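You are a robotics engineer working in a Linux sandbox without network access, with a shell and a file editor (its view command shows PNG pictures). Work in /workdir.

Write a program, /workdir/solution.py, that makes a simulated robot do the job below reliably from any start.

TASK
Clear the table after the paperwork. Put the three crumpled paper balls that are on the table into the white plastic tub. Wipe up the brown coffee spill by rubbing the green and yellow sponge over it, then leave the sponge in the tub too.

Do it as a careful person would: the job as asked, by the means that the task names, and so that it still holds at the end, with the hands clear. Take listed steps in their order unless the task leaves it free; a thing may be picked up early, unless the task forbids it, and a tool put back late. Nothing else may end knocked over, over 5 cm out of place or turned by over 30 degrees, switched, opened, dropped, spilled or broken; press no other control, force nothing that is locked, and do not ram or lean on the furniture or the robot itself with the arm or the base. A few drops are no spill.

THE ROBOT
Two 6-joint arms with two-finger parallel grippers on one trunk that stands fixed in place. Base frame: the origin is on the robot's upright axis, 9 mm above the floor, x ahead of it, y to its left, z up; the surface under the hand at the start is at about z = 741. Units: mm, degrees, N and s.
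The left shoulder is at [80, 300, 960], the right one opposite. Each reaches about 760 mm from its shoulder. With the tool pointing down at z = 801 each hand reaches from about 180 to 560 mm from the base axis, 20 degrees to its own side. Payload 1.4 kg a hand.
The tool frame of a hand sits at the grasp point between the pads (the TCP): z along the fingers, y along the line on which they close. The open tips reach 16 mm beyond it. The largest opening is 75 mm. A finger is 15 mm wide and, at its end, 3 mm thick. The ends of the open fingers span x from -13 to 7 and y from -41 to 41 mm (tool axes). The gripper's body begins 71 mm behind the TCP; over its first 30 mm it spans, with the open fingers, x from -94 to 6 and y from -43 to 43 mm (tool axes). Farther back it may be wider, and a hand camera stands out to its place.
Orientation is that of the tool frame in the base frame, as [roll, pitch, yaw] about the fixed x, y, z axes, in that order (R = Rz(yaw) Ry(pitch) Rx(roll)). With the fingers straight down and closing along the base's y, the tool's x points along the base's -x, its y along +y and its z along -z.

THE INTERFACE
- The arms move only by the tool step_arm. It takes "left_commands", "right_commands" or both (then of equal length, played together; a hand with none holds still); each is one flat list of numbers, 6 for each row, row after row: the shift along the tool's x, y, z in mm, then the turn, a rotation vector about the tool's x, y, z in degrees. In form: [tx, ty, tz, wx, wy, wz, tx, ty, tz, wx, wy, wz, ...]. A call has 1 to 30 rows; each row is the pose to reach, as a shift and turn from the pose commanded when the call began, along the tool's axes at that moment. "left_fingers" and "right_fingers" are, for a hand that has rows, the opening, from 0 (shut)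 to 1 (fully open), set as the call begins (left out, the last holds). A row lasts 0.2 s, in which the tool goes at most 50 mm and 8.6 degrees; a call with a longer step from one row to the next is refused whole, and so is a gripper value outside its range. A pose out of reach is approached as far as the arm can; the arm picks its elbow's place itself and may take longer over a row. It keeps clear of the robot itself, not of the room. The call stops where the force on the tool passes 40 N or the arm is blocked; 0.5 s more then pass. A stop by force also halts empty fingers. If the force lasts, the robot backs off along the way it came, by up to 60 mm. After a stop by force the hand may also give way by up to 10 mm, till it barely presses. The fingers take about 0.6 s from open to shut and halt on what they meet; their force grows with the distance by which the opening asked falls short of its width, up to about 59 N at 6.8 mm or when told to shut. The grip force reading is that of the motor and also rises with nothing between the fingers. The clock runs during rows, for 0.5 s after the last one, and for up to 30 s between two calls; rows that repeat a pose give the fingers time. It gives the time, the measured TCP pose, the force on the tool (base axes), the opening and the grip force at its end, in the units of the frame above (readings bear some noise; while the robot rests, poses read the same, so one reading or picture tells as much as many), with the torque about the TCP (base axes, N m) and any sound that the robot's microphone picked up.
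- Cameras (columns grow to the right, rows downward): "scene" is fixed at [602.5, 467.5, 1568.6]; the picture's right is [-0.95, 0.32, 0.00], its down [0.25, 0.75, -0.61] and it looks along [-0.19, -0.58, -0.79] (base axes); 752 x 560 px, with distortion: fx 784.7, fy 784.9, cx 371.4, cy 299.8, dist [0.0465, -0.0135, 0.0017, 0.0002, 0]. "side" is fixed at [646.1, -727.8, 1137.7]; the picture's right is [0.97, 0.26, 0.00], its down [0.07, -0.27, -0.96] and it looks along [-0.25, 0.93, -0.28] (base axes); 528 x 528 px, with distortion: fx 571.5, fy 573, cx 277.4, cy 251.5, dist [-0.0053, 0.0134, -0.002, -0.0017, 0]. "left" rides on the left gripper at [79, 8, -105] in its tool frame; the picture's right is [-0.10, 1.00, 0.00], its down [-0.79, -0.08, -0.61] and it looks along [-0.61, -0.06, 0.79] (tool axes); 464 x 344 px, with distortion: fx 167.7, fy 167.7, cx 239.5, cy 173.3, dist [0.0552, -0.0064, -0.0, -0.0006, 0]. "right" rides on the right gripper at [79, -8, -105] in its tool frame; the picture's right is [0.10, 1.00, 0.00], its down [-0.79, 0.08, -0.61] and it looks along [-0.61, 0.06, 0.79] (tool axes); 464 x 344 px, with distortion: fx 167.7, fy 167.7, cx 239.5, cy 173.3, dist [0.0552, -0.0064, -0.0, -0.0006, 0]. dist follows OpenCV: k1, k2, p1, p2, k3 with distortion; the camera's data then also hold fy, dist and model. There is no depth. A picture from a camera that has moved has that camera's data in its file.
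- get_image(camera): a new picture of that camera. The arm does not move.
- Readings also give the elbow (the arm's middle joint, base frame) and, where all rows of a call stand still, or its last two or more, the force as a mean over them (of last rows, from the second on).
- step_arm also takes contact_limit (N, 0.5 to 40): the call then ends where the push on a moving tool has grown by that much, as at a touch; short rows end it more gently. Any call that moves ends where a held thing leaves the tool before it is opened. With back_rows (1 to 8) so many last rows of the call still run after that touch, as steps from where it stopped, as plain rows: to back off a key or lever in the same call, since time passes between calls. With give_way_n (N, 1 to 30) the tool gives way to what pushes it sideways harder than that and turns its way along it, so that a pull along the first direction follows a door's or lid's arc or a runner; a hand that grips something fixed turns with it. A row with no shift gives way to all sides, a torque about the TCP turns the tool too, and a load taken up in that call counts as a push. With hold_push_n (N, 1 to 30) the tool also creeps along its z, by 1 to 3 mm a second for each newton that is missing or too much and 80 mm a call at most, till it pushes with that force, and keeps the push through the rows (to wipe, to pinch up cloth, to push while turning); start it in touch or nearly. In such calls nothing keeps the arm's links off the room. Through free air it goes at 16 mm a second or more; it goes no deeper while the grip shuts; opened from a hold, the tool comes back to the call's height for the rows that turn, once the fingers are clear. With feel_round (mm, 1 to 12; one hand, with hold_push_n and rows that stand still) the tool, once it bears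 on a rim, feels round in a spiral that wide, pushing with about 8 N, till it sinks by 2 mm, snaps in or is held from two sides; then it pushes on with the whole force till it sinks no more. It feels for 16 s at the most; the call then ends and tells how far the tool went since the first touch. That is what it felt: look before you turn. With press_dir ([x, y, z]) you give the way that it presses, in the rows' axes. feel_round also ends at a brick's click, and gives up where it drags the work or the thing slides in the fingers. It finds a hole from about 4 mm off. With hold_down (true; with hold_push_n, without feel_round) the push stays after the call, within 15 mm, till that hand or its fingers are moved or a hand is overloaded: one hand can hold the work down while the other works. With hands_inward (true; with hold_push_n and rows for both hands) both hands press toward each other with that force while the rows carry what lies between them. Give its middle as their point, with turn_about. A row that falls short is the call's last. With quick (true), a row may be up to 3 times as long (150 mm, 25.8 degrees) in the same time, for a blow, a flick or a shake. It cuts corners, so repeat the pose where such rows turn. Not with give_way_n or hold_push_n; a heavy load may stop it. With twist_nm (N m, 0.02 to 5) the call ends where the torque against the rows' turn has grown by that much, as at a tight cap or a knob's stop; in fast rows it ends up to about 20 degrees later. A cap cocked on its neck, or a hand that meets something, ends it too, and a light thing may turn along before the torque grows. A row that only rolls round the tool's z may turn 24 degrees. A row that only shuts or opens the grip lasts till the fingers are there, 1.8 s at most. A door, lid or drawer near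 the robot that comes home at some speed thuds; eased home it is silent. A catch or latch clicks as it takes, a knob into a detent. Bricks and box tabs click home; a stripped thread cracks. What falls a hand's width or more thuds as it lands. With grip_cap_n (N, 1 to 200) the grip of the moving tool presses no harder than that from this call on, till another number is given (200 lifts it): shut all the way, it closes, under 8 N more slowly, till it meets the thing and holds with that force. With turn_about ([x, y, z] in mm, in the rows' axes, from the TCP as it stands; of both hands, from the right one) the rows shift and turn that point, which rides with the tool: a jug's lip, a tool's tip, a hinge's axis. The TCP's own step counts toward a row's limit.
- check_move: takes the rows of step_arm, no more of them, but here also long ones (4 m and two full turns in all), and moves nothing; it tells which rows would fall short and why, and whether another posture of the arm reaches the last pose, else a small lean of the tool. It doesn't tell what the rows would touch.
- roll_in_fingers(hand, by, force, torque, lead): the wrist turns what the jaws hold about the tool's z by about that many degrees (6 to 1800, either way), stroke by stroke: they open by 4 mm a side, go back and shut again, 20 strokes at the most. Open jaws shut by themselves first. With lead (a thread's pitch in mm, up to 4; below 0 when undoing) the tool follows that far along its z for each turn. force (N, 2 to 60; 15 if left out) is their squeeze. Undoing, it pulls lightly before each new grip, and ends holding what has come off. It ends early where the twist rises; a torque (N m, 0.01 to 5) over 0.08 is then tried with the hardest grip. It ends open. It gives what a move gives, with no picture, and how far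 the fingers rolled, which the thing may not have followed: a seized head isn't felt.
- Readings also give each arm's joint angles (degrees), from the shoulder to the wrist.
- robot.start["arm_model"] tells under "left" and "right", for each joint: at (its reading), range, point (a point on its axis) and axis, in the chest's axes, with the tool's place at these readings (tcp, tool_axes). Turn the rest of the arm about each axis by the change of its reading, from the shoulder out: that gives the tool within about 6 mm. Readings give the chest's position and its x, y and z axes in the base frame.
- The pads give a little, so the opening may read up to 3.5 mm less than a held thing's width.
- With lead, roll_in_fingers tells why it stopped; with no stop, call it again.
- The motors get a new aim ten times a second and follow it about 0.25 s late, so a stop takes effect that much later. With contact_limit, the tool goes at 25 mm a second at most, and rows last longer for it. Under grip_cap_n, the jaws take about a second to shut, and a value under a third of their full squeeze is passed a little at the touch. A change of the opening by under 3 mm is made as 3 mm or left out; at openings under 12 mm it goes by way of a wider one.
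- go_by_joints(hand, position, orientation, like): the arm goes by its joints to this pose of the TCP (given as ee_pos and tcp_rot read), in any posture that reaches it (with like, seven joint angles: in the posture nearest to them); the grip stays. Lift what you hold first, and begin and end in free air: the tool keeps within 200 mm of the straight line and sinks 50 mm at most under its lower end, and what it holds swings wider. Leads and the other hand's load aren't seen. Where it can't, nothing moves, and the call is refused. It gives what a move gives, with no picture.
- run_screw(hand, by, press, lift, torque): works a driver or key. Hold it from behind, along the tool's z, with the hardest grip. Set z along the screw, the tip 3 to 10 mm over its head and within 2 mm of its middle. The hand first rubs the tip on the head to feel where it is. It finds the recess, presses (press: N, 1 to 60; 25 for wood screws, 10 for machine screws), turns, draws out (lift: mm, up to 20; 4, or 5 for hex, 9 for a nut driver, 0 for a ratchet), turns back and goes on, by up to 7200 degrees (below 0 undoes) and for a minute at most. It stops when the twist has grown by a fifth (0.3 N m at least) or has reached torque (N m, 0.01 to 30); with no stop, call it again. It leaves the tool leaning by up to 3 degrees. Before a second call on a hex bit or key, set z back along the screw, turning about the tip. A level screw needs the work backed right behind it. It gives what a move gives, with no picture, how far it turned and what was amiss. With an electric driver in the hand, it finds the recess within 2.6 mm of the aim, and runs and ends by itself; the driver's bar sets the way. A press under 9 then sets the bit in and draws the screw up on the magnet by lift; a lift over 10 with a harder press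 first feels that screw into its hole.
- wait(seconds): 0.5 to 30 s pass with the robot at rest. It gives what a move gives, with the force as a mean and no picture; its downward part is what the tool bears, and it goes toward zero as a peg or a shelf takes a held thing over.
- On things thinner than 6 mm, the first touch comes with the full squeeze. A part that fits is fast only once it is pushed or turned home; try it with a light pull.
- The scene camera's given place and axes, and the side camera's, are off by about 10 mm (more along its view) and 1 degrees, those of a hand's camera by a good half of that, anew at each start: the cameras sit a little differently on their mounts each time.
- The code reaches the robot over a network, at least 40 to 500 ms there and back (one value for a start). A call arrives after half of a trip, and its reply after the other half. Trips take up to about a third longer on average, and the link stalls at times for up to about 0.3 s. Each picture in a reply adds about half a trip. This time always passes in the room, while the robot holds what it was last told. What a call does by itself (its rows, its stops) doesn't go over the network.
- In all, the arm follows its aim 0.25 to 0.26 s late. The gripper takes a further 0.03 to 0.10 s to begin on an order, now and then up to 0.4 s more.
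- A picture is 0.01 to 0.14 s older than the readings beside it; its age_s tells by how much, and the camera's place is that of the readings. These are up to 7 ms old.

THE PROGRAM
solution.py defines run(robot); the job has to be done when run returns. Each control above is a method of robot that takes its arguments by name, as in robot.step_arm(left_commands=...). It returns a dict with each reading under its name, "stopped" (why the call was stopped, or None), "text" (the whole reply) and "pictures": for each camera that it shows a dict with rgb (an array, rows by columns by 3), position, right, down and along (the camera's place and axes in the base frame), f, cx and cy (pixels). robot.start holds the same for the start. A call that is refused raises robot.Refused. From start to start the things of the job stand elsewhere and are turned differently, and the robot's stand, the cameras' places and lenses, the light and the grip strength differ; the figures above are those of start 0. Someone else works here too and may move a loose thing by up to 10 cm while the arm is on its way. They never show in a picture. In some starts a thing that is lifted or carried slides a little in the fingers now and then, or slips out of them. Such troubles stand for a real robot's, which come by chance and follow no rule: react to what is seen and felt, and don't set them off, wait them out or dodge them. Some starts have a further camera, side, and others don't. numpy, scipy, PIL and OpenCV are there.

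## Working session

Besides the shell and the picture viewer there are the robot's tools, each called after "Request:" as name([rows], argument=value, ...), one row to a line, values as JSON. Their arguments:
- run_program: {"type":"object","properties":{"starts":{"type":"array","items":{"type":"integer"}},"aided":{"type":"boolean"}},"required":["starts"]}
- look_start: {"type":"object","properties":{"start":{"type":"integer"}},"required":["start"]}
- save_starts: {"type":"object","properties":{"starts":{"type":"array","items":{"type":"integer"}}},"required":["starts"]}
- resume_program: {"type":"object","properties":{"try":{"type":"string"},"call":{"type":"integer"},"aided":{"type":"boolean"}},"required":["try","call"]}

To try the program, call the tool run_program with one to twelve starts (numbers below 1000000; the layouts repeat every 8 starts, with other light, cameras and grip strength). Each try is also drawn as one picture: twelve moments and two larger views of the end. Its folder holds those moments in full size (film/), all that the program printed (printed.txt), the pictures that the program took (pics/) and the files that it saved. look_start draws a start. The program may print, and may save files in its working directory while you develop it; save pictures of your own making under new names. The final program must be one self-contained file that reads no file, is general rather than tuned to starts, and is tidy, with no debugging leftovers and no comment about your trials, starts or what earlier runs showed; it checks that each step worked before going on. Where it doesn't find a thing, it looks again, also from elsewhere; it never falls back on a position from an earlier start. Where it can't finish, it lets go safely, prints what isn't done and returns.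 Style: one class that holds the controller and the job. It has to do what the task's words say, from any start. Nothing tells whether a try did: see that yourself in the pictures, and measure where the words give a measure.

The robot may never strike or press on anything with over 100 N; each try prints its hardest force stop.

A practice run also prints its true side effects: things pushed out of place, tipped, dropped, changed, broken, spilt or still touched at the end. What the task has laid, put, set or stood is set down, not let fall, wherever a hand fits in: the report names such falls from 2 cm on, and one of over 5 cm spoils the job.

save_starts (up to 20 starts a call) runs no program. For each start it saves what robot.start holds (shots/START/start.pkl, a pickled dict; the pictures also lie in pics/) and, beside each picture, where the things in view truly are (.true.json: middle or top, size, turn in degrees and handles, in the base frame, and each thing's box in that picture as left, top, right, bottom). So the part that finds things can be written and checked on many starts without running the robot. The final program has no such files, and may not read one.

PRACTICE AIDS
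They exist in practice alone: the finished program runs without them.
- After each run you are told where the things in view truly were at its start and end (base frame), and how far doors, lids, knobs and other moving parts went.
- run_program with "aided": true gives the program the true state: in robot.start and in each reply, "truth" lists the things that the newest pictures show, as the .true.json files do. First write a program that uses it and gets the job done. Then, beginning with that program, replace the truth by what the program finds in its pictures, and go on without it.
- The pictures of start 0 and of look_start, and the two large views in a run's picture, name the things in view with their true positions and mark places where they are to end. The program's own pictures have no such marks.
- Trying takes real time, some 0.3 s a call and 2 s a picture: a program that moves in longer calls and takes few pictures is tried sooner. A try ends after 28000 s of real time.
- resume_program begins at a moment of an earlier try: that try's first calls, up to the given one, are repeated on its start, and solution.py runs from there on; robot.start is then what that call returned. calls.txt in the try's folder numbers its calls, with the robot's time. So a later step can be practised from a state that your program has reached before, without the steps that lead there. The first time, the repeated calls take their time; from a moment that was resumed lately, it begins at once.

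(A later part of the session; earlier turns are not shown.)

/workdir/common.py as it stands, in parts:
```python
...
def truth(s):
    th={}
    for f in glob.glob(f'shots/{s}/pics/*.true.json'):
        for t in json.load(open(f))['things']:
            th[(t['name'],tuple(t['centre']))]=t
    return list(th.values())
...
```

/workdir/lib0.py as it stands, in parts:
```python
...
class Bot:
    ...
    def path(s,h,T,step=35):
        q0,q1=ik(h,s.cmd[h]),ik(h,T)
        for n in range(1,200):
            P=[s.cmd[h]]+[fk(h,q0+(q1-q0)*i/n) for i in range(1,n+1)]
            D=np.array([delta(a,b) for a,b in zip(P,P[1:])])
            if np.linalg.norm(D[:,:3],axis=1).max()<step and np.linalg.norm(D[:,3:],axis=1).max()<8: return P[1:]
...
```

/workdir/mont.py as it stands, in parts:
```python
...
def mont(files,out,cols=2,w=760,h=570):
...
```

```bash
cd /workdir && cat src/3see.py
```

```text
    # ------------------------------------------------------------------ cameras

    def look(self, *cameras):
        """New views from these cameras."""
        return [self.make_view(name, self.robot.get_image(camera=name)["pictures"][name]) for name in cameras]

    def make_view(self, name, picture):
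        postures = {hand: self.posture_of(hand, self.read_pose(hand)) for hand in HANDS}
        openings = {hand: self.opening(hand) for hand in HANDS}
        rgb = cv2.GaussianBlur(np.asarray(picture["rgb"], np.float32), (0, 0), 0.7)
        view = SimpleNamespace(name=name, picture=picture, told=self.told_pose(picture), log=np.log(rgb + 6),
                               postures=postures, openings=openings)
        self.place_view(view)
        return view

    @staticmethod
    def told_pose(picture):
        axes = np.array([picture["right"], picture["down"], picture["along"]], float).T
        return frame(picture["position"], Rotation.from_matrix(axes).as_matrix())

    def camera_pose(self, view, error):
        """Where the camera truly is if its readings are off by this error."""
        if view.name not in HANDS:
            return view.told @ nudge(error)
        tool = view.told @ np.linalg.inv(self.told_mount[view.name])
        return self.corrected(view.name, tool, error) @ self.mount[view.name]

    def place_view(self, view):
        """Gives a view its calibrated pose and marks the pixels that the robot does not cover."""
        view.pose = self.camera_pose(view, self.error[view.name])
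        solids = [combinations(*BASE_PLATE.T)]
        for hand in HANDS:
            solids += self.arm_solids(hand, view.postures[hand], view.openings[hand], hand == view.name)
        view.free = 1 - self.silhouette(view, solids)

    def silhouette(self, view, solids):
        mask = np.zeros(view.log.shape[:2], np.float32)
        for corners in solids:
            points = np.linspace(corners[:, None], corners[None], 5).reshape(-1, 3)
            pixels = self.project(view, points)
            pixels = pixels[pixels[:, 0] > -9000]
            if len(pixels) > 2:
                cv2.fillConvexPoly(mask, cv2.convexHull(np.round(pixels).astype(np.int32)), 1)
        return mask

    @staticmethod
    def project(view, points, pose=None):
        """Pixels of points; those far outside the field of view get a large negative value."""
        picture = view.picture
        local = carry(np.linalg.inv(view.pose if pose is None else pose), points)
        depth = np.maximum(local[..., 2], 1e-3)
        x, y = local[..., 0] / depth, local[..., 1] / depth
        k1, k2, p1, p2, k3 = picture.get("dist", np.zeros(5))
        r2 = x * x + y * y
        radial = 1 + r2 * (k1 + r2 * (k2 + r2 * k3))
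        u = picture["f"] * (x * radial + 2 * p1 * x * y + p2 * (r2 + 2 * x * x)) + picture["cx"]
        v = picture.get("fy", picture["f"]) * (y * radial + p1 * (r2 + 2 * y * y) + 2 * p2 * x * y) + picture["cy"]
        field = 1.5 * (np.hypot(*view.log.shape[:2]) / 2 / picture["f"]) ** 2 + 0.5
        return np.where((r2 < field)[..., None], np.stack([u, v], -1), -1e4)

    @staticmethod
    def sample(image, pixels):
        return ndimage.map_coordinates(image, [pixels[..., 1], pixels[..., 0]], order=1)

    def open_desk(self, view):
        """Mask of the pixels that neither the robot nor the tub covers."""
        shell = np.r_[RIM[::4] * 1.03, RIM[::4] * [0.9, 0.84, 0] - TUB_HEIGHT * UP]
        return view.free * (1 - self.silhouette(view, [carry(self.tub, shell)]))

    def overlay(self, views, images, masks, grid):
        """The weighted mean of what the views show at the grid's points, and where any shows something."""
        total, weights = 0, 1e-9
        for view, image, mask in zip(views, images, masks):
            pixels = self.project(view, grid)
            weight = (self.sample(mask, pixels) > 0.99) * self.worth(view, grid)
            total, weights = total + weight * self.sample(image, pixels), weights + weight
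        return (total / weights).astype(np.float32), weights > 1e-6

    @staticmethod
    def worth(view, points):
        """How well a view places points on a level plane: pixels per mm, less for a slanting look."""
        ray = view.pose[:3, 3] - points
        return view.picture["f"] * np.maximum(ray[..., 2], 1) / length(ray) ** 2

    def find_edges(self, view, image, points, runs, pose, reach, least):
        """For each point of an outline, the steepest fall of the image from its left to its right."""
        pixels = self.project(view, points, pose)
        along = unit(self.project(view, points + runs, pose) - pixels)
        normals = np.stack([-along[:, 1], along[:, 0]], -1)
        line = pixels[:, None] + np.arange(-reach, reach + 0.1, 0.25)[:, None] * normals[:, None]
        fall = self.sample(image, line - normals[:, None]) - self.sample(image, line + normals[:, None])
        best = line[np.arange(len(line)), fall.argmax(1)]
        return SimpleNamespace(pixels=best, normals=normals, found=fall.max(1) > least, line=line)

    def edge_misses(self, view, edges, points, pose):
        misses = ((self.project(view, points, pose) - edges.pixels) * edges.normals).sum(-1)
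        return np.clip(misses[edges.found], -60, 60)

    @staticmethod
    def solve(misses, guess, spread):
        """Robust least squares for unknowns that are expected near zero, with this spread."""
        def residuals(x):
            miss = misses(x)
            return np.r_[x / spread, np.sign(miss) * np.sqrt(np.log1p(miss * miss))]
        return optimize.least_squares(residuals, guess, x_scale=spread, ftol=1e-5, max_nfev=40).x

    # ------------------------------------------------------------------ calibration

    def calibrate_mount(self, hand, views):
        """Places the camera on its hand by the outline of the open fingers, which all views share."""
        darkness = -np.mean([view.log[..., 0] for view in views], 0)
        chains = (trace(FINGER_OUTLINE, 3.0), trace(FINGER_OUTLINE[::-1] * [1, -1, 1], 3.0))
        points, runs = (np.concatenate(part) for part in zip(*chains))
        view, told = views[0], self.told_mount[hand]
        error = np.zeros(6)
        for reach in (20, 10, 5, 3):
            edges = self.find_edges(view, darkness, points, runs, told @ nudge(error), reach, 0.08)
            error = self.solve(lambda x: self.edge_misses(view, edges, points, told @ nudge(x)) / (0.4 * reach),
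                               error, np.array([4, 4, 8, 0.3, 0.3, 0.3]))
        if (np.abs(self.edge_misses(view, edges, points, told @ nudge(error))) < 1.5).sum() > 0.5 * len(points):
            self.mount[hand] = told @ nudge(error)

    def rim_edges(self, view, tub, pose, reach):
        edges = self.find_edges(view, np.exp(view.log[..., 2] / 2), carry(tub, RIM), RIM_RUN @ tub[:3, :3].T,
                                pose, reach, 0.7)
        edges.visible = self.sample(view.free, edges.line).min(1) > 0.99
        edges.found &= edges.visible
        return edges

    def lock_on_rim(self, view):
        """The rim's edges in a view whose pose is only roughly known, or None."""
        rim = carry(self.tub, RIM)
        outward = np.cross(RIM_RUN @ self.tub[:3, :3].T, UP)
        ray = self.tub[:3, 3] - view.pose[:3, 3]
        across = unit(np.cross(ray, UP))
        slide = np.arange(-66, 67, 6) / length(ray)
        turns = combinations(slide, slide, np.radians(np.arange(-9, 10, 3)))
        turns = Rotation.from_rotvec(turns @ [across, np.cross(unit(ray), across), unit(ray)]).as_matrix()
        poses = frame(view.pose[:3, 3], turns @ view.pose[:3, :3])
        inner, outer = (self.project(view, rim + side * outward, poses) for side in (-6, 8))
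        shown = np.minimum(self.sample(view.free, inner), self.sample(view.free, outer)) > 0.99
        contrast = self.sample(view.log[..., 2], inner) - self.sample(view.log[..., 2], outer)
        pose = poses[(np.clip(contrast, -0.3, 0.6) * shown).sum(1).argmax()]
        error = np.zeros(6)
        for reach in (8, 5, 3, 2):
            edges = self.rim_edges(view, self.tub, pose @ nudge(error), reach)
            error = self.solve(lambda x: self.edge_misses(view, edges, rim, pose @ nudge(x)) / (0.3 * reach),
                               error, np.array([15, 15, 20, 3, 3, 3.0]))
        fitting = (np.abs(self.edge_misses(view, edges, rim, pose @ nudge(error))) < 1.2).sum()
        return edges if fitting > max(0.4 * len(rim), 0.65 * edges.visible.sum()) else None

    def calibrate(self, views):
        """Finds the desk's height and the errors of all cameras and hands from the rim of the tub.

        Returns the names of the cameras whose views agree with the result.
        """
        names = sorted({view.name for view in views})
        spread = [[40, 40, 15, 5]] + [[3, 3, 3, 3, 2, 4] if n in HANDS else [8, 8, 16, 1, 1, 1] for n in names]
        spread = np.concatenate(spread).astype(float)
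        rough = self.tub

        def unpack(x):
            return shifted(rough @ frame(np.zeros(3), turn("z", x[3])), x[:3]), dict(zip(names, x[4:].reshape(-1, 6)))

        def misses(x):
            tub, errors = unpack(x)
            return [self.edge_misses(view, edges, carry(tub, RIM), self.camera_pose(view, errors[view.name]))
                    for view, edges in sightings]

        sightings = [(view, edges) for view in views if (edges := self.lock_on_rim(view))]
        if not sightings:
            return set()
        x = np.zeros(len(spread))
        for scale in (20.0, 4.0, 2.0, 2.0):
            x = self.solve(lambda x: np.concatenate(misses(x)) / scale, x, spread)
            self.tub, errors = unpack(x)
            self.error.update(errors)
            for view in views:
                self.place_view(view)
            if scale < 5:
                sightings = [(view, self.rim_edges(view, self.tub, view.pose, 4)) for view in views]
        self.desk = self.tub[2, 3] - TUB_HEIGHT
        agreeing = [view for view, miss in zip(views, misses(x)) if (np.abs(miss) < 1.5).sum() > 0.4 * len(RIM)]
        for name in {view.name for view in agreeing}:
            self.white[name] = np.mean([self.rim_colour(view) for view in agreeing if view.name == name], 0)
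        return {view.name for view in agreeing}

    def rim_colour(self, view):
        """Logarithmic colour cast of a view, taken from the white of the tub."""
        pixels = self.project(view, carry(self.tub, np.concatenate([RIM * size for size in (0.96, 0.8, 0.5)])))
        pixels = pixels[self.sample(view.free, pixels) > 0.99]
        colours = np.stack([self.sample(view.log[..., c], pixels) for c in range(3)], -1)
        colours = colours[colours.max(1) <= max(np.log(245), np.percentile(colours.max(1), 15))]
        return np.median(colours - colours.mean(1, keepdims=True), 0)

    # ------------------------------------------------------------------ finding things

    def colours(self, view):
        """Logarithmic red, green and blue without the camera's colour cast."""
        return np.moveaxis(view.log - self.white[view.name].astype(np.float32), -1, 0)

    def search_tub(self, views, area):
        """The likeliest pose of the tub's rim within an area, and how much of its outline shows there."""
        cell = 4.0
        grid = level_grid(area[0] - 160, area[1] + 160, self.desk + TUB_HEIGHT, cell)
        slopes, count = 0, 0
        for view in views:
            pixels = self.project(view, grid)
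            shown = ndimage.binary_erosion(self.sample(view.free, pixels) > 0.99, iterations=2)
            slope = np.stack(np.gradient(cv2.GaussianBlur(self.sample(view.log[..., 2], pixels), (0, 0), 1.0)), -1)
            slopes = slopes + shown[..., None] * slope / np.hypot(length(slope), 0.1)[..., None]
            count = count + shown
        slopes = (slopes / np.maximum(count, 1)[..., None]).astype(np.float32)
        best = (-1.0, None)
        for yaw in range(0, 180, 3):
            axes = turn("z", yaw)
            kernel = np.zeros((81, 81, 2), np.float32)
            spots = np.round(RIM @ axes.T / cell).astype(int) + 40
            np.add.at(kernel, (spots[:, 0], spots[:, 1]), np.cross(UP, RIM_RUN @ axes.T)[:, :2] / len(RIM))
            score = cv2.matchTemplate(slopes, kernel, cv2.TM_CCORR)
            i, j = np.unravel_index(score.argmax(), score.shape)
            if score[i, j] > best[0]:
                best = (score[i, j], frame(grid[i + 40, j + 40], axes))
        return best

    def track_tub(self, views):
        """Updates the tub's pose from calibrated views; tells whether they show it well enough."""
        _, rough = self.search_tub(views, self.tub[:2, 3] + np.array([[-140.0], [140.0]]))

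        def moved(x):
            return rough @ frame(x[:3], turn("z", x[3]))

        def misses(x):
            return np.concatenate([self.edge_misses(view, found, carry(moved(x), RIM), view.pose)
                                   for view, found in zip(views, edges)])

        x = np.zeros(4)
        for reach in (8, 4):
            edges = [self.rim_edges(view, moved(x), view.pose, reach) for view in views]
            x = self.solve(lambda x: misses(x) / 2, x, np.array([8, 8, 3, 3.0]))
        found, visible = np.any([e.found for e in edges], 0), np.any([e.visible for e in edges], 0)
        pinned = np.linalg.eigvalsh(RIM_RUN[found, :2].T @ RIM_RUN[found, :2])[0]
        if pinned < 7 or found.sum() < 0.7 * visible.sum() or np.median(np.abs(misses(x))) > 1.5:
            return False
        self.tub = moved(x * [1, 1, 0, 1])
        return True
```

```bash
cd /workdir && cat build.py lib0.py common.py && cat solution.py | tail -80
```

```text
import glob,sys
s=''.join(open(f).read() for f in sorted(glob.glob('src/[0-9]*.py')))
open('sol.py','w').write(s)
if len(sys.argv)>1: open('solution.py','w').write(s+(open('src/dev.py').read() if sys.argv[1]=='dev' else ''))
import numpy as np, pickle
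from scipy.spatial.transform import Rotation as Rot
DOWN=np.diag([-1.,1,-1])
def turn(axis,deg): return Rot.from_euler(axis,np.asarray(deg,float)[...,None] if np.ndim(deg) else deg,degrees=True).as_matrix()
def frame(p,R):
    T=np.eye(4);T[:3,:3]=R;T[:3,3]=p;return T
def att(head,tilt,roll=0): return turn('z',head)@turn('y',-tilt)@DOWN@turn('z',roll)
BASE={'left':np.array([60,300,960.]),'right':np.array([60,-300,960.])}
L1,L2,L3,BEND=264.,252.2,74.,13.74
OFF=np.array([44,0,166.3])
LO=np.array([-145,-85,16,-87,-85,-116]);HI=np.array([145,115,170,87,85,116])
def ik(h,T):
    R=T[:3,:3];w=T[:3,3]-R@OFF-BASE[h]
    az=np.degrees(np.arctan2(w[1],w[0]))
    M=turn('z',-az)@R@DOWN
    b,s,r=Rot.from_matrix(M).as_euler('YXZ',degrees=True)
    x=np.hypot(w[0],w[1])-20+L3*np.sin(np.radians(b));z=w[2]+L3*np.cos(np.radians(b))
    c=(x*x+z*z-L1*L1-L2*L2)/(2*L1*L2)
    e=np.arccos(np.clip(c,-1,1))
    a2=np.degrees(np.arctan2(x,z)-np.arctan2(L2*np.sin(e),L1+L2*np.cos(e)))
    a3=np.degrees(e)+BEND
    return np.array([az,a2,a3,180+b-a2-a3,s,r])
def ok(q): return (q>=LO).all() and (q<=HI).all()
def fk(h,q):
    a=np.radians([q[1],q[1]+q[2]-BEND,q[1]+q[2]+q[3]]);L=np.array([L1,L2,L3])
    w=turn('z',q[0])@np.array([20+L@np.sin(a),0,L@np.cos(a)])+BASE[h]
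    R=turn('z',q[0])@Rot.from_euler('YXZ',[q[1:4].sum()-180,q[4],q[5]],degrees=True).as_matrix()@DOWN
    return frame(w+R@OFF,R)
def delta(A,B):
    D=np.linalg.inv(A)@B
    return np.r_[D[:3,3],Rot.from_matrix(D[:3,:3]).as_rotvec(degrees=True)]
class Bot:
    def __init__(s,robot):
        s.robot=robot;s.r=robot.start;s.cmd={h:s.pose(h) for h in BASE};s.log=[];s.n=0
    def pose(s,h): return frame(s.r[h+'_ee_pos'],Rot.from_euler('xyz',s.r[h+'_tcp_rot'],degrees=True).as_matrix())
    def az(s,h,p): return np.degrees(np.arctan2(p[1]-BASE[h][1],p[0]-60))
    def path(s,h,T,step=35):
        q0,q1=ik(h,s.cmd[h]),ik(h,T)
        for n in range(1,200):
            P=[s.cmd[h]]+[fk(h,q0+(q1-q0)*i/n) for i in range(1,n+1)]
            D=np.array([delta(a,b) for a,b in zip(P,P[1:])])
            if np.linalg.norm(D[:,:3],axis=1).max()<step and np.linalg.norm(D[:,3:],axis=1).max()<8: return P[1:]
    def go(s,h,T,step=35,fingers=None,**kw):
        P=s.path(h,T,step)+[T]
        for i in range(0,len(P),30):
            a={h+'_commands':[float(v) for X in P[i:i+30] for v in delta(s.cmd[h],X)]}
            if fingers is not None: a[h+'_fingers']=fingers
            s.r=s.robot.step_arm(**a,**kw);s.n+=1
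            s.cmd[h]=P[i:i+30][-1]
            if s.r['stopped'] or 'out of reach' in s.r['text']:
                print('STOP',s.r['stopped'],[l for l in s.r['text'].split('\n') if 'reach' in l]);s.cmd[h]=s.pose(h);break
        print(s.n,h,'q',ik(h,T).round(1),'dq',(ik(h,s.pose(h))-ik(h,T)).round(2),'dp',(s.pose(h)-T)[:3,3].round(1),'F',s.r[h+'_contact_force'])
    def pic(s,c,tag=''):
        r=s.robot.get_image(camera=c);s.n+=1
        s.log.append(dict(n=s.n,cam=c,tag=tag,truth=r.get('truth'),read={k:v for k,v in s.r.items() if k not in('pictures','truth','text')}))
        pickle.dump(s.log,open('log.pkl','wb'))
        return r['pictures'][c]
np.set_printoptions(precision=1,suppress=True,linewidth=200)
import json,glob,pickle,numpy as np,os
def truth(s):
    th={}
    for f in glob.glob(f'shots/{s}/pics/*.true.json'):
        for t in json.load(open(f))['things']:
            th[(t['name'],tuple(t['centre']))]=t
    return list(th.values())
def start(s): return pickle.load(open(f'shots/{s}/start.pkl','rb'))
def allstarts(): return sorted(int(x) for x in os.listdir('shots'))
from scipy.spatial.transform import Rotation as Rot
from scipy.optimize import least_squares
def camR(p): return np.array([p['right'],p['down'],p['along']],float).T
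def proj(p,X,R=None,C=None):
    R=camR(p) if R is None else R; C=np.array(p['position']) if C is None else C
    Y=(np.asarray(X,float)-C)@R; x=Y[...,0]/Y[...,2]; y=Y[...,1]/Y[...,2]
    k1,k2,p1,p2,k3=p.get('dist',[0]*5); r2=x*x+y*y; g=1+k1*r2+k2*r2*r2+k3*r2**3
    return np.stack([p['f']*(x*g+2*p1*x*y+p2*(r2+2*x*x))+p['cx'],p.get('fy',p['f'])*(y*g+p1*(r2+2*y*y)+2*p2*x*y)+p['cy']],-1)
def corners(t):
    s=np.array(t['size'])/2
    c=np.array([[i,j,k] for i in(-1,1) for j in(-1,1) for k in(-1,1)])*s
    return Rot.from_euler('z',t['yaw'],degrees=True).apply(c)+t['centre']
def truecam(p,things,shape,prior=30.):
    U=[t for t in things if 'box' in t and 'size' in t and t.get('tilt',9)==0 and t['name']!='marker pen']
    R0=camR(p);C0=np.array(p['position'],float)
    keep=[]
    for t in U:
        Y=(corners(t)-C0)@R0
        if (Y[:,2]>20).all() and (np.hypot(Y[:,0],Y[:,1])/Y[:,2]).max()<1.9: keep.append(t)
    B=[t for t in things if t['name']=='paper ball' and 'box' in t and 0<t['box'][0] and t['box'][2]<shape[1] and 0<t['box'][1] and t['box'][3]<shape[0]]
    def res(x):
        R=Rot.from_rotvec(np.radians(x[3:])).as_matrix()@R0; C=C0+x[:3]; r=[x[:3]/prior,x[3:]/10]
        for t in keep:
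            u=proj(p,corners(t),R,C); r.append(np.r_[u.min(0),u.max(0)]-t['box'])
        for t in B:
            u=proj(p,corners(t),R,C); b=np.array(t['box']); r.append(0.5*((u.min(0)+u.max(0))/2-(b[:2]+b[2:])/2))
        return np.concatenate(r)
    s=least_squares(res,np.zeros(6),loss='soft_l1')
    sd=np.sqrt(np.diag(np.linalg.inv(s.jac.T@s.jac)))*0.5
    return s.x,len(keep),len(B),np.sqrt(np.mean(s.fun[6:]**2)) if len(s.fun)>6 else 0,sd
def pose(d,h):
    T=np.eye(4);T[:3,:3]=Rot.from_euler('xyz',d[h+'_tcp_rot'],degrees=True).as_matrix();T[:3,3]=d[h+'_ee_pos'];return T
import cv2
def loadpic(f):
    p=json.load(open(f[:-4]+'.json'))
    for k in('position','right','down','along','dist'): p[k]=np.array(p[k],float)
    p['rgb']=cv2.imread(f)[...,::-1].copy();return p
def gam(im,g=0.55): return (255*(im/255.)**g).astype(np.uint8)
def loadrun(d):
    L=pickle.load(open(d+'/log.pkl','rb'))
    F=sorted((f for f in glob.glob(d+'/pics/*.png') if not os.path.basename(f).startswith('000')),key=lambda f:int(os.path.basename(f).split('_')[0]))
    for e,f in zip(L,F): e['file']=f;e['pic']=loadpic(f)
    return L
def shot(s):
    from sol import DeskClearer,SimpleNamespace
    d=start(s);J=DeskClearer(SimpleNamespace(start=d));J.tub,out=pickle.load(open(f'cal/s{s}.pkl','rb'));J.desk=J.tub[2,3]-98
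    for n,(e,w) in out.items(): J.error[n]=e;J.white[n]=w
    return J,[J.make_view(n,d['pictures'][n]) for n in out]
def patch(J,v,c,ext=45,n=60):
    from sol import unit,UP
    r=unit(np.array(c,float)-v.pose[:3,3]);a=unit(np.cross(r,UP));b=np.cross(r,a);t=np.linspace(-ext,ext,n)
    u=J.project(v,c+t[None,:,None]*a+t[:,None,None]*b).astype(np.float32)
    im=cv2.remap(v.picture['rgb'],u[...,0],u[...,1],cv2.INTER_LINEAR)
    return np.clip((im+6.)*np.exp(-J.white[v.name])-6,0,255).astype(np.uint8)[...,::-1]
import numpy as np, pickle
from scipy.spatial.transform import Rotation as Rot
DOWN=np.diag([-1.,1,-1])
def turn(axis,deg): return Rot.from_euler(axis,np.asarray(deg,float)[...,None] if np.ndim(deg) else deg,degrees=True).as_matrix()
def frame(p,R):
    T=np.eye(4);T[:3,:3]=R;T[:3,3]=p;return T
def att(head,tilt,roll=0): return turn('z',head)@turn('y',-tilt)@DOWN@turn('z',roll)
BASE={'left':np.array([60,300,960.]),'right':np.array([60,-300,960.])}
L1,L2,L3,BEND=264.,252.2,74.,13.74
OFF=np.array([44,0,166.3])
LO=np.array([-145,-85,16,-87,-85,-116]);HI=np.array([145,115,170,87,85,116])
def ik(h,T):
    R=T[:3,:3];w=T[:3,3]-R@OFF-BASE[h]
    az=np.degrees(np.arctan2(w[1],w[0]))
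    M=turn('z',-az)@R@DOWN
    b,s,r=Rot.from_matrix(M).as_euler('YXZ',degrees=True)
    x=np.hypot(w[0],w[1])-20+L3*np.sin(np.radians(b));z=w[2]+L3*np.cos(np.radians(b))
    c=(x*x+z*z-L1*L1-L2*L2)/(2*L1*L2)
    e=np.arccos(np.clip(c,-1,1))
    a2=np.degrees(np.arctan2(x,z)-np.arctan2(L2*np.sin(e),L1+L2*np.cos(e)))
    a3=np.degrees(e)+BEND
    return np.array([az,a2,a3,180+b-a2-a3,s,r])
def ok(q): return (q>=LO).all() and (q<=HI).all()
def fk(h,q):
    a=np.radians([q[1],q[1]+q[2]-BEND,q[1]+q[2]+q[3]]);L=np.array([L1,L2,L3])
    w=turn('z',q[0])@np.array([20+L@np.sin(a),0,L@np.cos(a)])+BASE[h]
    R=turn('z',q[0])@Rot.from_euler('YXZ',[q[1:4].sum()-180,q[4],q[5]],degrees=True).as_matrix()@DOWN
    return frame(w+R@OFF,R)
def delta(A,B):
    D=np.linalg.inv(A)@B
    return np.r_[D[:3,3],Rot.from_matrix(D[:3,:3]).as_rotvec(degrees=True)]
class Bot:
    def __init__(s,robot):
        s.robot=robot;s.r=robot.start;s.cmd={h:s.pose(h) for h in BASE};s.log=[];s.n=0
    def pose(s,h): return frame(s.r[h+'_ee_pos'],Rot.from_euler('xyz',s.r[h+'_tcp_rot'],degrees=True).as_matrix())
    def az(s,h,p): return np.degrees(np.arctan2(p[1]-BASE[h][1],p[0]-60))
    def path(s,h,T,step=35):
        q0,q1=ik(h,s.cmd[h]),ik(h,T)
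        for n in range(1,200):
            P=[s.cmd[h]]+[fk(h,q0+(q1-q0)*i/n) for i in range(1,n+1)]
            D=np.array([delta(a,b) for a,b in zip(P,P[1:])])
            if np.linalg.norm(D[:,:3],axis=1).max()<step and np.linalg.norm(D[:,3:],axis=1).max()<8: return P[1:]
    def go(s,h,T,step=35,fingers=None,**kw):
        P=s.path(h,T,step)+[T]
        for i in range(0,len(P),30):
            a={h+'_commands':[float(v) for X in P[i:i+30] for v in delta(s.cmd[h],X)]}
            if fingers is not None: a[h+'_fingers']=fingers
            s.r=s.robot.step_arm(**a,**kw);s.n+=1
            s.cmd[h]=P[i:i+30][-1]
            if s.r['stopped'] or 'out of reach' in s.r['text']:
                print('STOP',s.r['stopped'],[l for l in s.r['text'].split('\n') if 'reach' in l]);s.cmd[h]=s.pose(h);break
        print(s.n,h,'q',ik(h,T).round(1),'dq',(ik(h,s.pose(h))-ik(h,T)).round(2),'dp',(s.pose(h)-T)[:3,3].round(1),'F',s.r[h+'_contact_force'])
    def pic(s,c,tag=''):
        r=s.robot.get_image(camera=c);s.n+=1
        s.log.append(dict(n=s.n,cam=c,tag=tag,truth=r.get('truth'),read={k:v for k,v in s.r.items() if k not in('pictures','truth','text')}))
        pickle.dump(s.log,open('log.pkl','wb'))
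        return r['pictures'][c]
np.set_printoptions(precision=1,suppress=True,linewidth=200)
import io,contextlib
def run(robot):
  with contextlib.redirect_stdout(io.StringIO()) as f:
    b=Bot(robot)
    T=robot.start['truth'];tub=[t for t in T if t['name']=='white tub'][0]['centre']
    park=lambda sg:np.array([-75*sg,-20,115,84,0,0.])
    for h,sg in(('right',1),('left',-1)):
        b.go(h,fk(h,np.array([ik(h,b.cmd[h])[0],5,85,84,0,0.])));b.go(h,fk(h,park(sg)))
    b.pic('scene')
    if 'side' in robot.start['pictures']: b.pic('side')
    for h,sg in(('right',1),('left',-1)):
        a=b.az(h,tub)
        for q in ([a-25,5,75,84,0,0],[a+15,5,75,84,0,0],[a,10,60,84,0,0],[a,30,55,80,0,0],[a,25,65,84,0,70],[a,25,65,84,0,-70],[a,0,105,45,0,0]):
            b.go(h,fk(h,np.array(q,float)));b.pic(h)
        b.go(h,fk(h,np.array([a,5,75,84,0,0.])));b.go(h,fk(h,park(sg)))
  print([l for l in f.getvalue().split('\n') if 'STOP' in l])
```

```bash
cd /workdir && cat t9.py t10.py t11.py t6.py mont.py; ls runs
```

```text
from common import *
from sol import *
from mont import mont
np.set_printoptions(precision=2,suppress=True,linewidth=200)
RAD=np.array([6,13,19,30,36.]);ANG=np.arange(16)*np.pi/8
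NAMES='round tint contrast rough0 rough1 roughout b01 b12 halo oblong vis res tex bright roundP roundT tex2 outspread'.split()
def feats(J,v,C):
    r,g,b=J.colours(v);m=J.open_desk(v)
    tex=np.log(cv2.GaussianBlur(np.abs(b-cv2.GaussianBlur(b,(0,0),1.5)),(0,0),1.0)+.005)
    ray=unit(C-v.pose[:3,3]);a=unit(np.cross(ray,UP));d=np.cross(ray,a)*(0.86+0.14*np.abs(ray[:,2:]))
    X=C[:,None,None]+RAD[None,:,None,None]*(np.cos(ANG)[:,None]*a[:,None]+np.sin(ANG)[:,None]*d[:,None])[:,None]
    u=J.project(v,X);B=J.sample(b,u);N=J.sample(np.hypot(b-r,1.5*(g-(r+b)/2)),u);M=J.sample(m,u).min(1)>.99;T=J.sample(tex,u)
    w=M/np.maximum(M.sum(1,keepdims=True),1);mean=lambda x:(x*w).sum(1)
    P=B-1.5*np.clip(N,.08,.5)
    con=np.minimum(P[:,1],P[:,2])*.5+P[:,2]*.5-np.maximum(P[:,3],P[:,4])
    top=np.maximum(mean(P[:,:2].mean(1)-P[:,3:].mean(1)),.8)
    cP=np.clip(con/top[:,None]/.7,-.5,1);cT=np.clip((np.minimum(T[:,1],T[:,2])-T[:,3:].mean(1))/1.3,-.5,1)
    rough=np.abs(B-(np.roll(B,1,2)+np.roll(B,-1,2))/2)
    F=np.c_[mean(np.maximum(cP,cT)),mean(N[:,:2].mean(1)),top,np.log(np.median(rough[:,0],1)+.004),np.log(np.median(rough[:,1],1)+.004),np.log(np.median(rough[:,3:],(1,2))+.004),mean(B[:,0]-B[:,1]),mean(B[:,1]-B[:,2]),np.median(B[:,3]-B[:,4],1),np.abs(mean((P[:,2]-mean(P[:,2])[:,None])*np.exp(2j*ANG)))/top,M.mean(1),np.log(v.picture['f']/length(C-v.pose[:3,3])),mean(T[:,:2].mean(1)),np.minimum(mean(B[:,:2].mean(1))-np.median(g),.6),mean(cP),mean(cT),mean(T[:,4]),mean(np.abs(P[:,4]-mean(P[:,4])[:,None]))]
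    return F
def run(J,v,T,s):
    G=level_grid(*WORK_AREA,J.desk+22,4.);u=J.project(v,G);r,g,b=J.colours(v)
    k=(J.sample(J.open_desk(v),u)>.99)&(J.sample(np.abs(b-r),u)<.3)&(np.minimum(length(G[...,:2]-[60,300]),length(G[...,:2]-[60,-300]))<830)&(unit(v.pose[:3,3]-G)[...,2]>.3)
    S=np.full(k.shape,-1.);F=feats(J,v,G[k]);S[k]=np.where(F[:,10]>.6,F[:,0],-1);S=ndimage.gaussian_filter(S,.7)
    pk=(S==ndimage.maximum_filter(S,17))&(S>.3);C=G[pk];out=[]
    Bs=np.array([t['centre'] for t in T if t['name']=='paper ball'])
    if len(C):
      for c,f in zip(C,feats(J,v,C)):
        e=length(np.cross(Bs-c,unit(c-v.pose[:3,3]))).min();out.append((s,v.name,c,f,e,gam(patch(J,v,c),.8)))
    miss=[(s,v.name,gam(patch(J,v,b),.8)) for b,f in zip(Bs,feats(J,v,Bs)) if f[10]>.8 and unit(v.pose[:3,3]-b)[2]>.33 and not any(length(np.cross(b-c,unit(c-v.pose[:3,3])))<18 for c in C)]
    return out,miss
if __name__=='__main__':
  A=[];MS=[]
  for s in allstarts():
    J,V=shot(s)
    for v in V: a,m=run(J,v,truth(s),s);A+=a;MS+=m
  for f in glob.glob('v/cal*.pkl'):
    J,V=pickle.load(open(f,'rb'));s=int(f[5:-4])
    for v in V: a,m=run(J,v,truth(s),s);A+=a;MS+=m
  pickle.dump(A,open('v/cands.pkl','wb'))
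  pos=sorted([a for a in A if a[4]<18],key=lambda a:a[3][0]);neg=sorted([a for a in A if a[4]>30],key=lambda a:-a[3][0])
  print(len(pos),len(neg),len(MS))
  for n,X in(('pos',pos),('neg',neg[:100])): print(n);print(np.percentile([a[3] for a in X],[2,10,50,90,98],axis=0))
  def lab(a): im=a[5].copy();cv2.putText(im,'%.2f'%a[3][0],(0,9),0,.35,(0,255,255));return im
  mont([lab(a) for a in pos[:40]+neg[:100]]+[m[2] for m in MS[:20]],'v/a.png',20,62,62)
from t9 import *
from scipy.optimize import minimize
A=[a for a in pickle.load(open('v/cands.pkl','rb')) if (a[4]<16 or a[4]>35) and a[3][11]>np.log(.3)]
t=np.linspace(-45,45,60);R=np.hypot(*np.meshgrid(t,t))
def more(im):
    L=np.log(cv2.GaussianBlur(im.astype(np.float32),(0,0),.8)+6);b=L[...,0];gy,gx=np.gradient(b);g=(gx+1j*gy)
    k=(R<28)&ndimage.binary_erosion(im.max(2)>2,iterations=3);m=np.abs(g[k]);e=g[k]/(m+1e-9)
    tint=np.hypot(L[...,0]-L[...,2],1.5*(L[...,1]-(L[...,0]+L[...,2])/2))
    br=b[R<20]
    return [abs((m*e**2).sum())/(m.sum()+1e-6),abs((m*e**4).sum())/(m.sum()+1e-6),np.log(np.percentile(np.abs(g[R<14]),25)+.002),np.percentile(tint[R<20],70),np.percentile(br,95)-np.percentile(br,70),np.median(tint[R<16])]
NAMES+=['coh2','coh4','g25','tint70','peak','tint50']
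X=np.array([np.r_[a[3],more(a[5])] for a in A]);y=np.array([a[4]<16 for a in A])*2.-1;mu=X.mean(0);sd=X.std(0);Z=(X-mu)/sd
def fit(cols):
    D=np.c_[Z[:,cols],np.ones(len(Z))]
    f=lambda w:(np.logaddexp(0,-y*(D@w)).sum()+.3*w[:-1]@w[:-1],-D.T@(y/(1+np.exp(y*(D@w))))+.6*np.r_[w[:-1],0])
    r=minimize(f,np.zeros(D.shape[1]),jac=True);return r.fun,r.x,D@r.x
cols=[]
for k in range(8):
    c=min((c for c in range(X.shape[1]) if c not in cols),key=lambda c:fit(cols+[c])[0]);cols.append(c);l,w,s=fit(cols)
    print(NAMES[c],round(l,1),'fn',((s<0)&(y>0)).sum(),'fp',((s>0)&(y<0)).sum(),w[:-1]/sd[cols],(w[-1]-w[:-1]@(mu/sd)[cols]).round(2))
print(np.median(X[y>0][:,cols],0))
o=np.argsort(s);print([(A[i][0],A[i][1],A[i][2]) for i in o[::-1] if y[i]<0][:1])
def lab(i): im=A[i][5].copy();cv2.putText(im,'%.1f'%s[i],(0,9),0,.35,(0,255,255));return im
mont([lab(i) for i in [i for i in o if y[i]>0][:20]+[i for i in o[::-1] if y[i]<0][:20]],'v/a.png',20,62,62)
from common import *
from sol import *
from mont import mont
I=[]
for f in sorted(glob.glob('v/cal*.pkl'))[:5]:
    J,V=pickle.load(open(f,'rb'));G=level_grid(J.tub[:2,3]-[280,600],J.tub[:2,3]+[480,400],J.desk,3.);M=[J.open_desk(v) for v in V]
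    r,g,b=[J.overlay(V,[J.colours(v)[c] for v in V],M,G)[0] for c in range(3)]
    I.append([gam(np.clip(np.exp(np.dstack([b,g,r]))-6,0,255),.7)]+[cv2.cvtColor(np.clip(x*255,0,255).astype(np.uint8),8) for x in(r-g,g-b)])
mont([i[k] for k in range(3) for i in I],'v/b.png',5,334,254)
from common import *
import sol,time,sys
from sol import *
np.set_printoptions(precision=1,suppress=True,linewidth=200)
def survey(d):
    s=int(d.split('start')[1]);J=DeskClearer(SimpleNamespace(start=start(s)));V=[]
    for e in loadrun(d):
        if e['tag']: continue
        J.reading=e['read'];V.append(J.make_view(e['cam'],e['pic']))
    R=[J.search_tub([v],WORK_AREA) for v in V[:2]];J.tub=R[0][1]
    for h in HANDS: J.calibrate_mount(h,[v for v in V if v.name==h])
    for v in V: J.place_view(v)
    ok=J.calibrate(V)
    return s,J,V,R,ok
if __name__=='__main__':
  for d in sorted(glob.glob('runs/00[56]*')):
    t=time.time();s,J,V,R,ok=survey(d);tub=[t for t in truth(s) if t['name']=='white tub'][0];c=np.array(tub['centre'])+[0,0,50]
    err=lambda T:np.r_[T[:3,3]-c,(np.degrees(np.arctan2(T[1,0],T[0,0]))-tub['yaw']+90)%180-90]
    print(s,[(round(float(a),2),err(b)) for a,b in R],len(ok),'tub',err(J.tub),'L',J.error['left'],'R',J.error['right'],round(time.time()-t,1))
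    T0=J.tub;o=[]
    for v in V:
        J.tub=T0;k=J.track_tub([v]);o.append(length(J.tub[:2,3]-T0[:2,3]) if k else -1)
    J.tub=T0;print('   track',np.array(o),{k:(100*w).round() for k,w in J.white.items()})
    pickle.dump((J,V),open(f'v/cal{s}.pkl','wb'))
import cv2,sys,numpy as np
def mont(files,out,cols=2,w=760,h=570):
    ims=[]
    for f in files:
        im=cv2.imread(f) if isinstance(f,str) else f
        s=min(w/im.shape[1],h/im.shape[0]); im=cv2.resize(im,None,fx=s,fy=s,interpolation=cv2.INTER_AREA if s<1 else cv2.INTER_CUBIC)
        c=np.zeros((h,w,3),np.uint8); c[:im.shape[0],:im.shape[1]]=im[:h,:w]
        if isinstance(f,str): cv2.putText(c,f[-34:],(4,14),0,0.45,(0,255,255),1)
        ims.append(c)
    while len(ims)%cols: ims.append(np.zeros((h,w,3),np.uint8))
    cv2.imwrite(out,np.vstack([np.hstack(ims[i:i+cols]) for i in range(0,len(ims),cols)]))
if __name__=='__main__':
    mont(sys.argv[5:],sys.argv[1],int(sys.argv[2]),int(sys.argv[3]),int(sys.argv[4]))
003_start0
005_start0
006_start1
006_start2
006_start3
006_start34
006_start4
006_start5
```

View /workdir/start0/pics/000_scene.png

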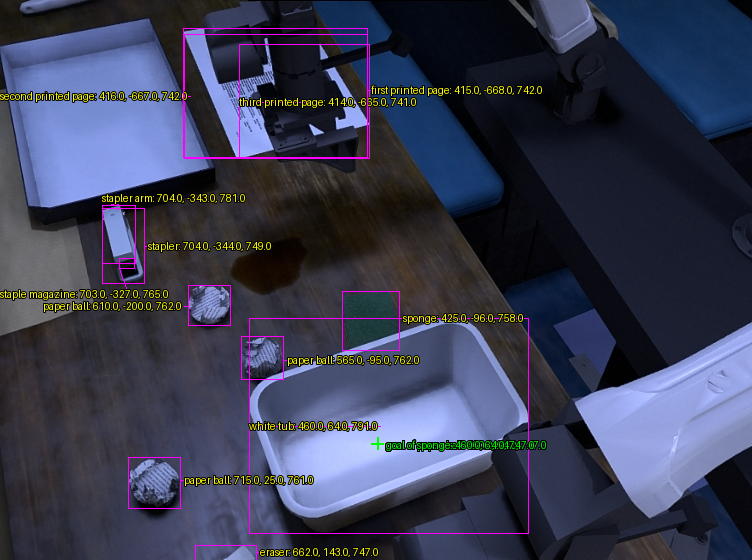

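```bash
cd /workdir && python -c "
from common import *
for s in range(8):
    print('--',s)
    for t in sorted(truth(s),key=lambda t:t['name']): print('  ',t['name'],t['centre'],t.get('size'),t.get('yaw'))
" | head -120; python -c "
import sys; sys.path.insert(0,'/workdir')
from mont import mont
mont([f'/workdir/shots/{s}/pics/000_scene.png' for s in range(8)],'/workdir/v/lay.png',3,627,467)"
```

```text
-- 0
   eraser [662.0, 143.0, 747.0] [62.0, 22.0, 12.0] -156.0
   first printed page [415.0, -668.0, 742.0] None None
   loose job slip [552.0, 431.0, 742.0] None None
   paper ball [610.0, -200.0, 762.0] [55.0, 50.0, 46.0] -171.0
   paper ball [565.0, -95.0, 762.0] [55.0, 50.0, 46.0] -83.0
   paper ball [715.0, 25.0, 761.0] [55.0, 50.0, 46.0] -58.0
   rubber stamp [528.0, 560.0, 780.0] [62.0, 32.0, 78.0] -96.0
   second printed page [416.0, -667.0, 742.0] None None
   slip pad [655.0, 468.0, 745.0] [105.0, 74.0, 8.0] -81.0
   sponge [425.0, -96.0, 758.0] None None
   staple carrier [704.0, -344.0, 769.0] None None
   staple magazine [703.0, -327.0, 765.0] None None
   stapler [704.0, -344.0, 749.0] [33.0, 120.0, 16.0] -177.0
   stapler arm [704.0, -343.0, 781.0] None None
   third printed page [414.0, -665.0, 741.0] None None
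   white tub [460.0, 64.0, 791.0] [270.0, 170.0, 100.0] -176.0
-- 1
   cardboard tray [671.0, -420.0, 766.0] [262.0, 419.0, 46.0] -173.0
   eraser [601.0, 340.0, 747.0] [62.0, 22.0, 12.0] -153.0
   first printed page [392.0, -481.0, 742.0] None None
   loose job slip [477.0, 623.0, 742.0] None None
   marker pen [757.0, 384.0, 750.0] [135.0, 20.0, 18.0] -158.0
   paper ball [654.0, -5.0, 761.0] [55.0, 50.0, 46.0] -13.0
   paper ball [578.0, 18.0, 762.0] [55.0, 50.0, 46.0] -176.0
   paper ball [743.0, 232.0, 761.0] [55.0, 50.0, 46.0] 147.0
   second printed page [393.0, -480.0, 742.0] None None
   sponge [458.0, 92.0, 757.0] None None
   staple carrier [665.0, -144.0, 769.0] None None
   staple magazine [664.0, -127.0, 765.0] None None
   stapler [665.0, -144.0, 749.0] [33.0, 120.0, 16.0] -174.0
   stapler arm [665.0, -143.0, 781.0] None None
   third printed page [391.0, -479.0, 741.0] None None
   white tub [402.0, 252.0, 791.0] [270.0, 170.0, 100.0] -173.0
-- 2
   cardboard tray [612.0, -462.0, 767.0] [262.0, 419.0, 46.0] -174.0
   eraser [554.0, 299.0, 748.0] [62.0, 22.0, 12.0] -154.0
   first printed page [333.0, -519.0, 743.0] None None
   loose job slip [435.0, 584.0, 742.0] None None
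   marker pen [710.0, 340.0, 751.0] [135.0, 20.0, 18.0] -159.0
   paper ball [530.0, -46.0, 762.0] [55.0, 50.0, 46.0] 120.0
   paper ball [569.0, 178.0, 763.0] [55.0, 50.0, 46.0] -92.0
   paper ball [574.0, 101.0, 762.0] [55.0, 50.0, 46.0] -98.0
   second printed page [333.0, -518.0, 742.0] None None
   sponge [289.0, -77.0, 758.0] None None
   staple carrier [611.0, -186.0, 770.0] None None
   staple magazine [609.0, -169.0, 766.0] None None
   stapler [611.0, -186.0, 750.0] [33.0, 120.0, 16.0] -175.0
   stapler arm [611.0, -185.0, 782.0] None None
   third printed page [331.0, -516.0, 742.0] None None
   white tub [354.0, 214.0, 792.0] [270.0, 170.0, 100.0] -174.0
-- 3
   cardboard tray [558.0, -504.0, 777.0] [262.0, 419.0, 46.0] -178.0
   eraser [549.0, 259.0, 758.0] [62.0, 22.0, 12.0] -158.0
   first printed page [275.0, -543.0, 753.0] None None
   loose job slip [448.0, 551.0, 753.0] None None
   marker pen [708.0, 290.0, 761.0] [135.0, 20.0, 18.0] -163.0
   paper ball [670.0, -48.0, 772.0] [55.0, 50.0, 46.0] -117.0
   paper ball [452.0, 15.0, 773.0] [55.0, 50.0, 46.0] -16.0
   paper ball [686.0, 76.0, 772.0] [55.0, 50.0, 46.0] 67.0
   second printed page [276.0, -542.0, 753.0] None None
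   sponge [260.0, 17.0, 768.0] None None
   staple carrier [575.0, -229.0, 780.0] None None
   staple magazine [574.0, -212.0, 776.0] None None
   stapler [575.0, -229.0, 760.0] [33.0, 120.0, 16.0] -178.0
   stapler arm [575.0, -228.0, 792.0] None None
   third printed page [274.0, -540.0, 752.0] None None
   white tub [344.0, 187.0, 802.0] [270.0, 170.0, 100.0] -178.0
-- 4
   cardboard tray [146.0, -863.0, 769.0] [262.0, 419.0, 46.0] 141.0
   first printed page [-92.0, -705.0, 745.0] None None
   paper ball [316.0, -602.0, 765.0] [55.0, 50.0, 46.0] 66.0
   paper ball [388.0, -433.0, 765.0] [55.0, 50.0, 46.0] -2.0
   paper ball [680.0, -457.0, 764.0] [55.0, 50.0, 46.0] 121.0
   second printed page [-90.0, -705.0, 745.0] None None
   sponge [228.0, -294.0, 761.0] None None
   staple carrier [340.0, -666.0, 772.0] None None
   staple magazine [351.0, -653.0, 768.0] None None
   stapler [340.0, -666.0, 752.0] [33.0, 120.0, 16.0] 140.0
   stapler arm [341.0, -665.0, 784.0] None None
   third printed page [-91.0, -702.0, 745.0] None None
   white tub [440.0, -201.0, 794.0] [270.0, 170.0, 100.0] 141.0
-- 5
   eraser [537.0, 132.0, 748.0] [62.0, 22.0, 12.0] -157.0
   loose job slip [432.0, 421.0, 743.0] None None
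   marker pen [696.0, 165.0, 752.0] [135.0, 20.0, 18.0] -162.0
   paper ball [488.0, -185.0, 763.0] [55.0, 50.0, 46.0] -138.0
   paper ball [440.0, -76.0, 763.0] [55.0, 50.0, 46.0] -110.0
   paper ball [575.0, 65.0, 762.0] [55.0, 50.0, 46.0] -175.0
   punch lever [738.0, 327.0, 798.0] None None
   punch pins [748.0, 328.0, 776.0] None None
   rubber stamp [410.0, 550.0, 782.0] [62.0, 32.0, 78.0] -97.0
   slip pad [535.0, 457.0, 747.0] [105.0, 74.0, 8.0] -82.0
   sponge [244.0, -144.0, 759.0] None None
   staple carrier [571.0, -356.0, 770.0] None None
   staple magazine [571.0, -339.0, 767.0] None None
   stapler [572.0, -356.0, 751.0] [33.0, 120.0, 16.0] -177.0
   stapler arm [571.0, -355.0, 782.0] None None
   white tub [333.0, 55.0, 793.0] [270.0, 170.0, 100.0] -177.0
-- 6
   cardboard tray [662.0, -463.0, 767.0] [262.0, 419.0, 46.0] -177.0
   eraser [637.0, 301.0, 748.0] [62.0, 22.0, 12.0] -157.0
   first printed page [380.0, -507.0, 743.0] None None
   loose job slip [530.0, 590.0, 743.0] None None
   marker pen [795.0, 335.0, 752.0] [135.0, 20.0, 18.0] -162.0
   paper ball [662.0, -24.0, 763.0] [55.0, 50.0, 46.0] 160.0
   paper ball [713.0, 71.0, 763.0] [55.0, 50.0, 46.0] -124.0
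   paper ball [538.0, 78.0, 762.0] [55.0, 50.0, 46.0] 145.0
   second printed page [381.0, -506.0, 743.0] None None
   sponge [403.0, 40.0, 759.0] None None
   staple carrier [673.0, -187.0, 770.0] None None
   staple magazine [672.0, -170.0, 766.0] None None
   stapler [673.0, -187.0, 750.0] [33.0, 120.0, 16.0] -177.0
   stapler arm [673.0, -186.0, 782.0] None None
   third printed page [379.0, -505.0, 743.0] None None
   white tub [433.0, 224.0, 792.0] [270.0, 170.0, 100.0] -177.0
-- 7
   cardboard tray [657.0, -522.0, 769.0] [262.0, 419.0, 46.0] -174.0
   eraser [592.0, 239.0, 750.0] [62.0, 22.0, 12.0] -154.0
   first printed page [378.0, -581.0, 745.0] None None
```

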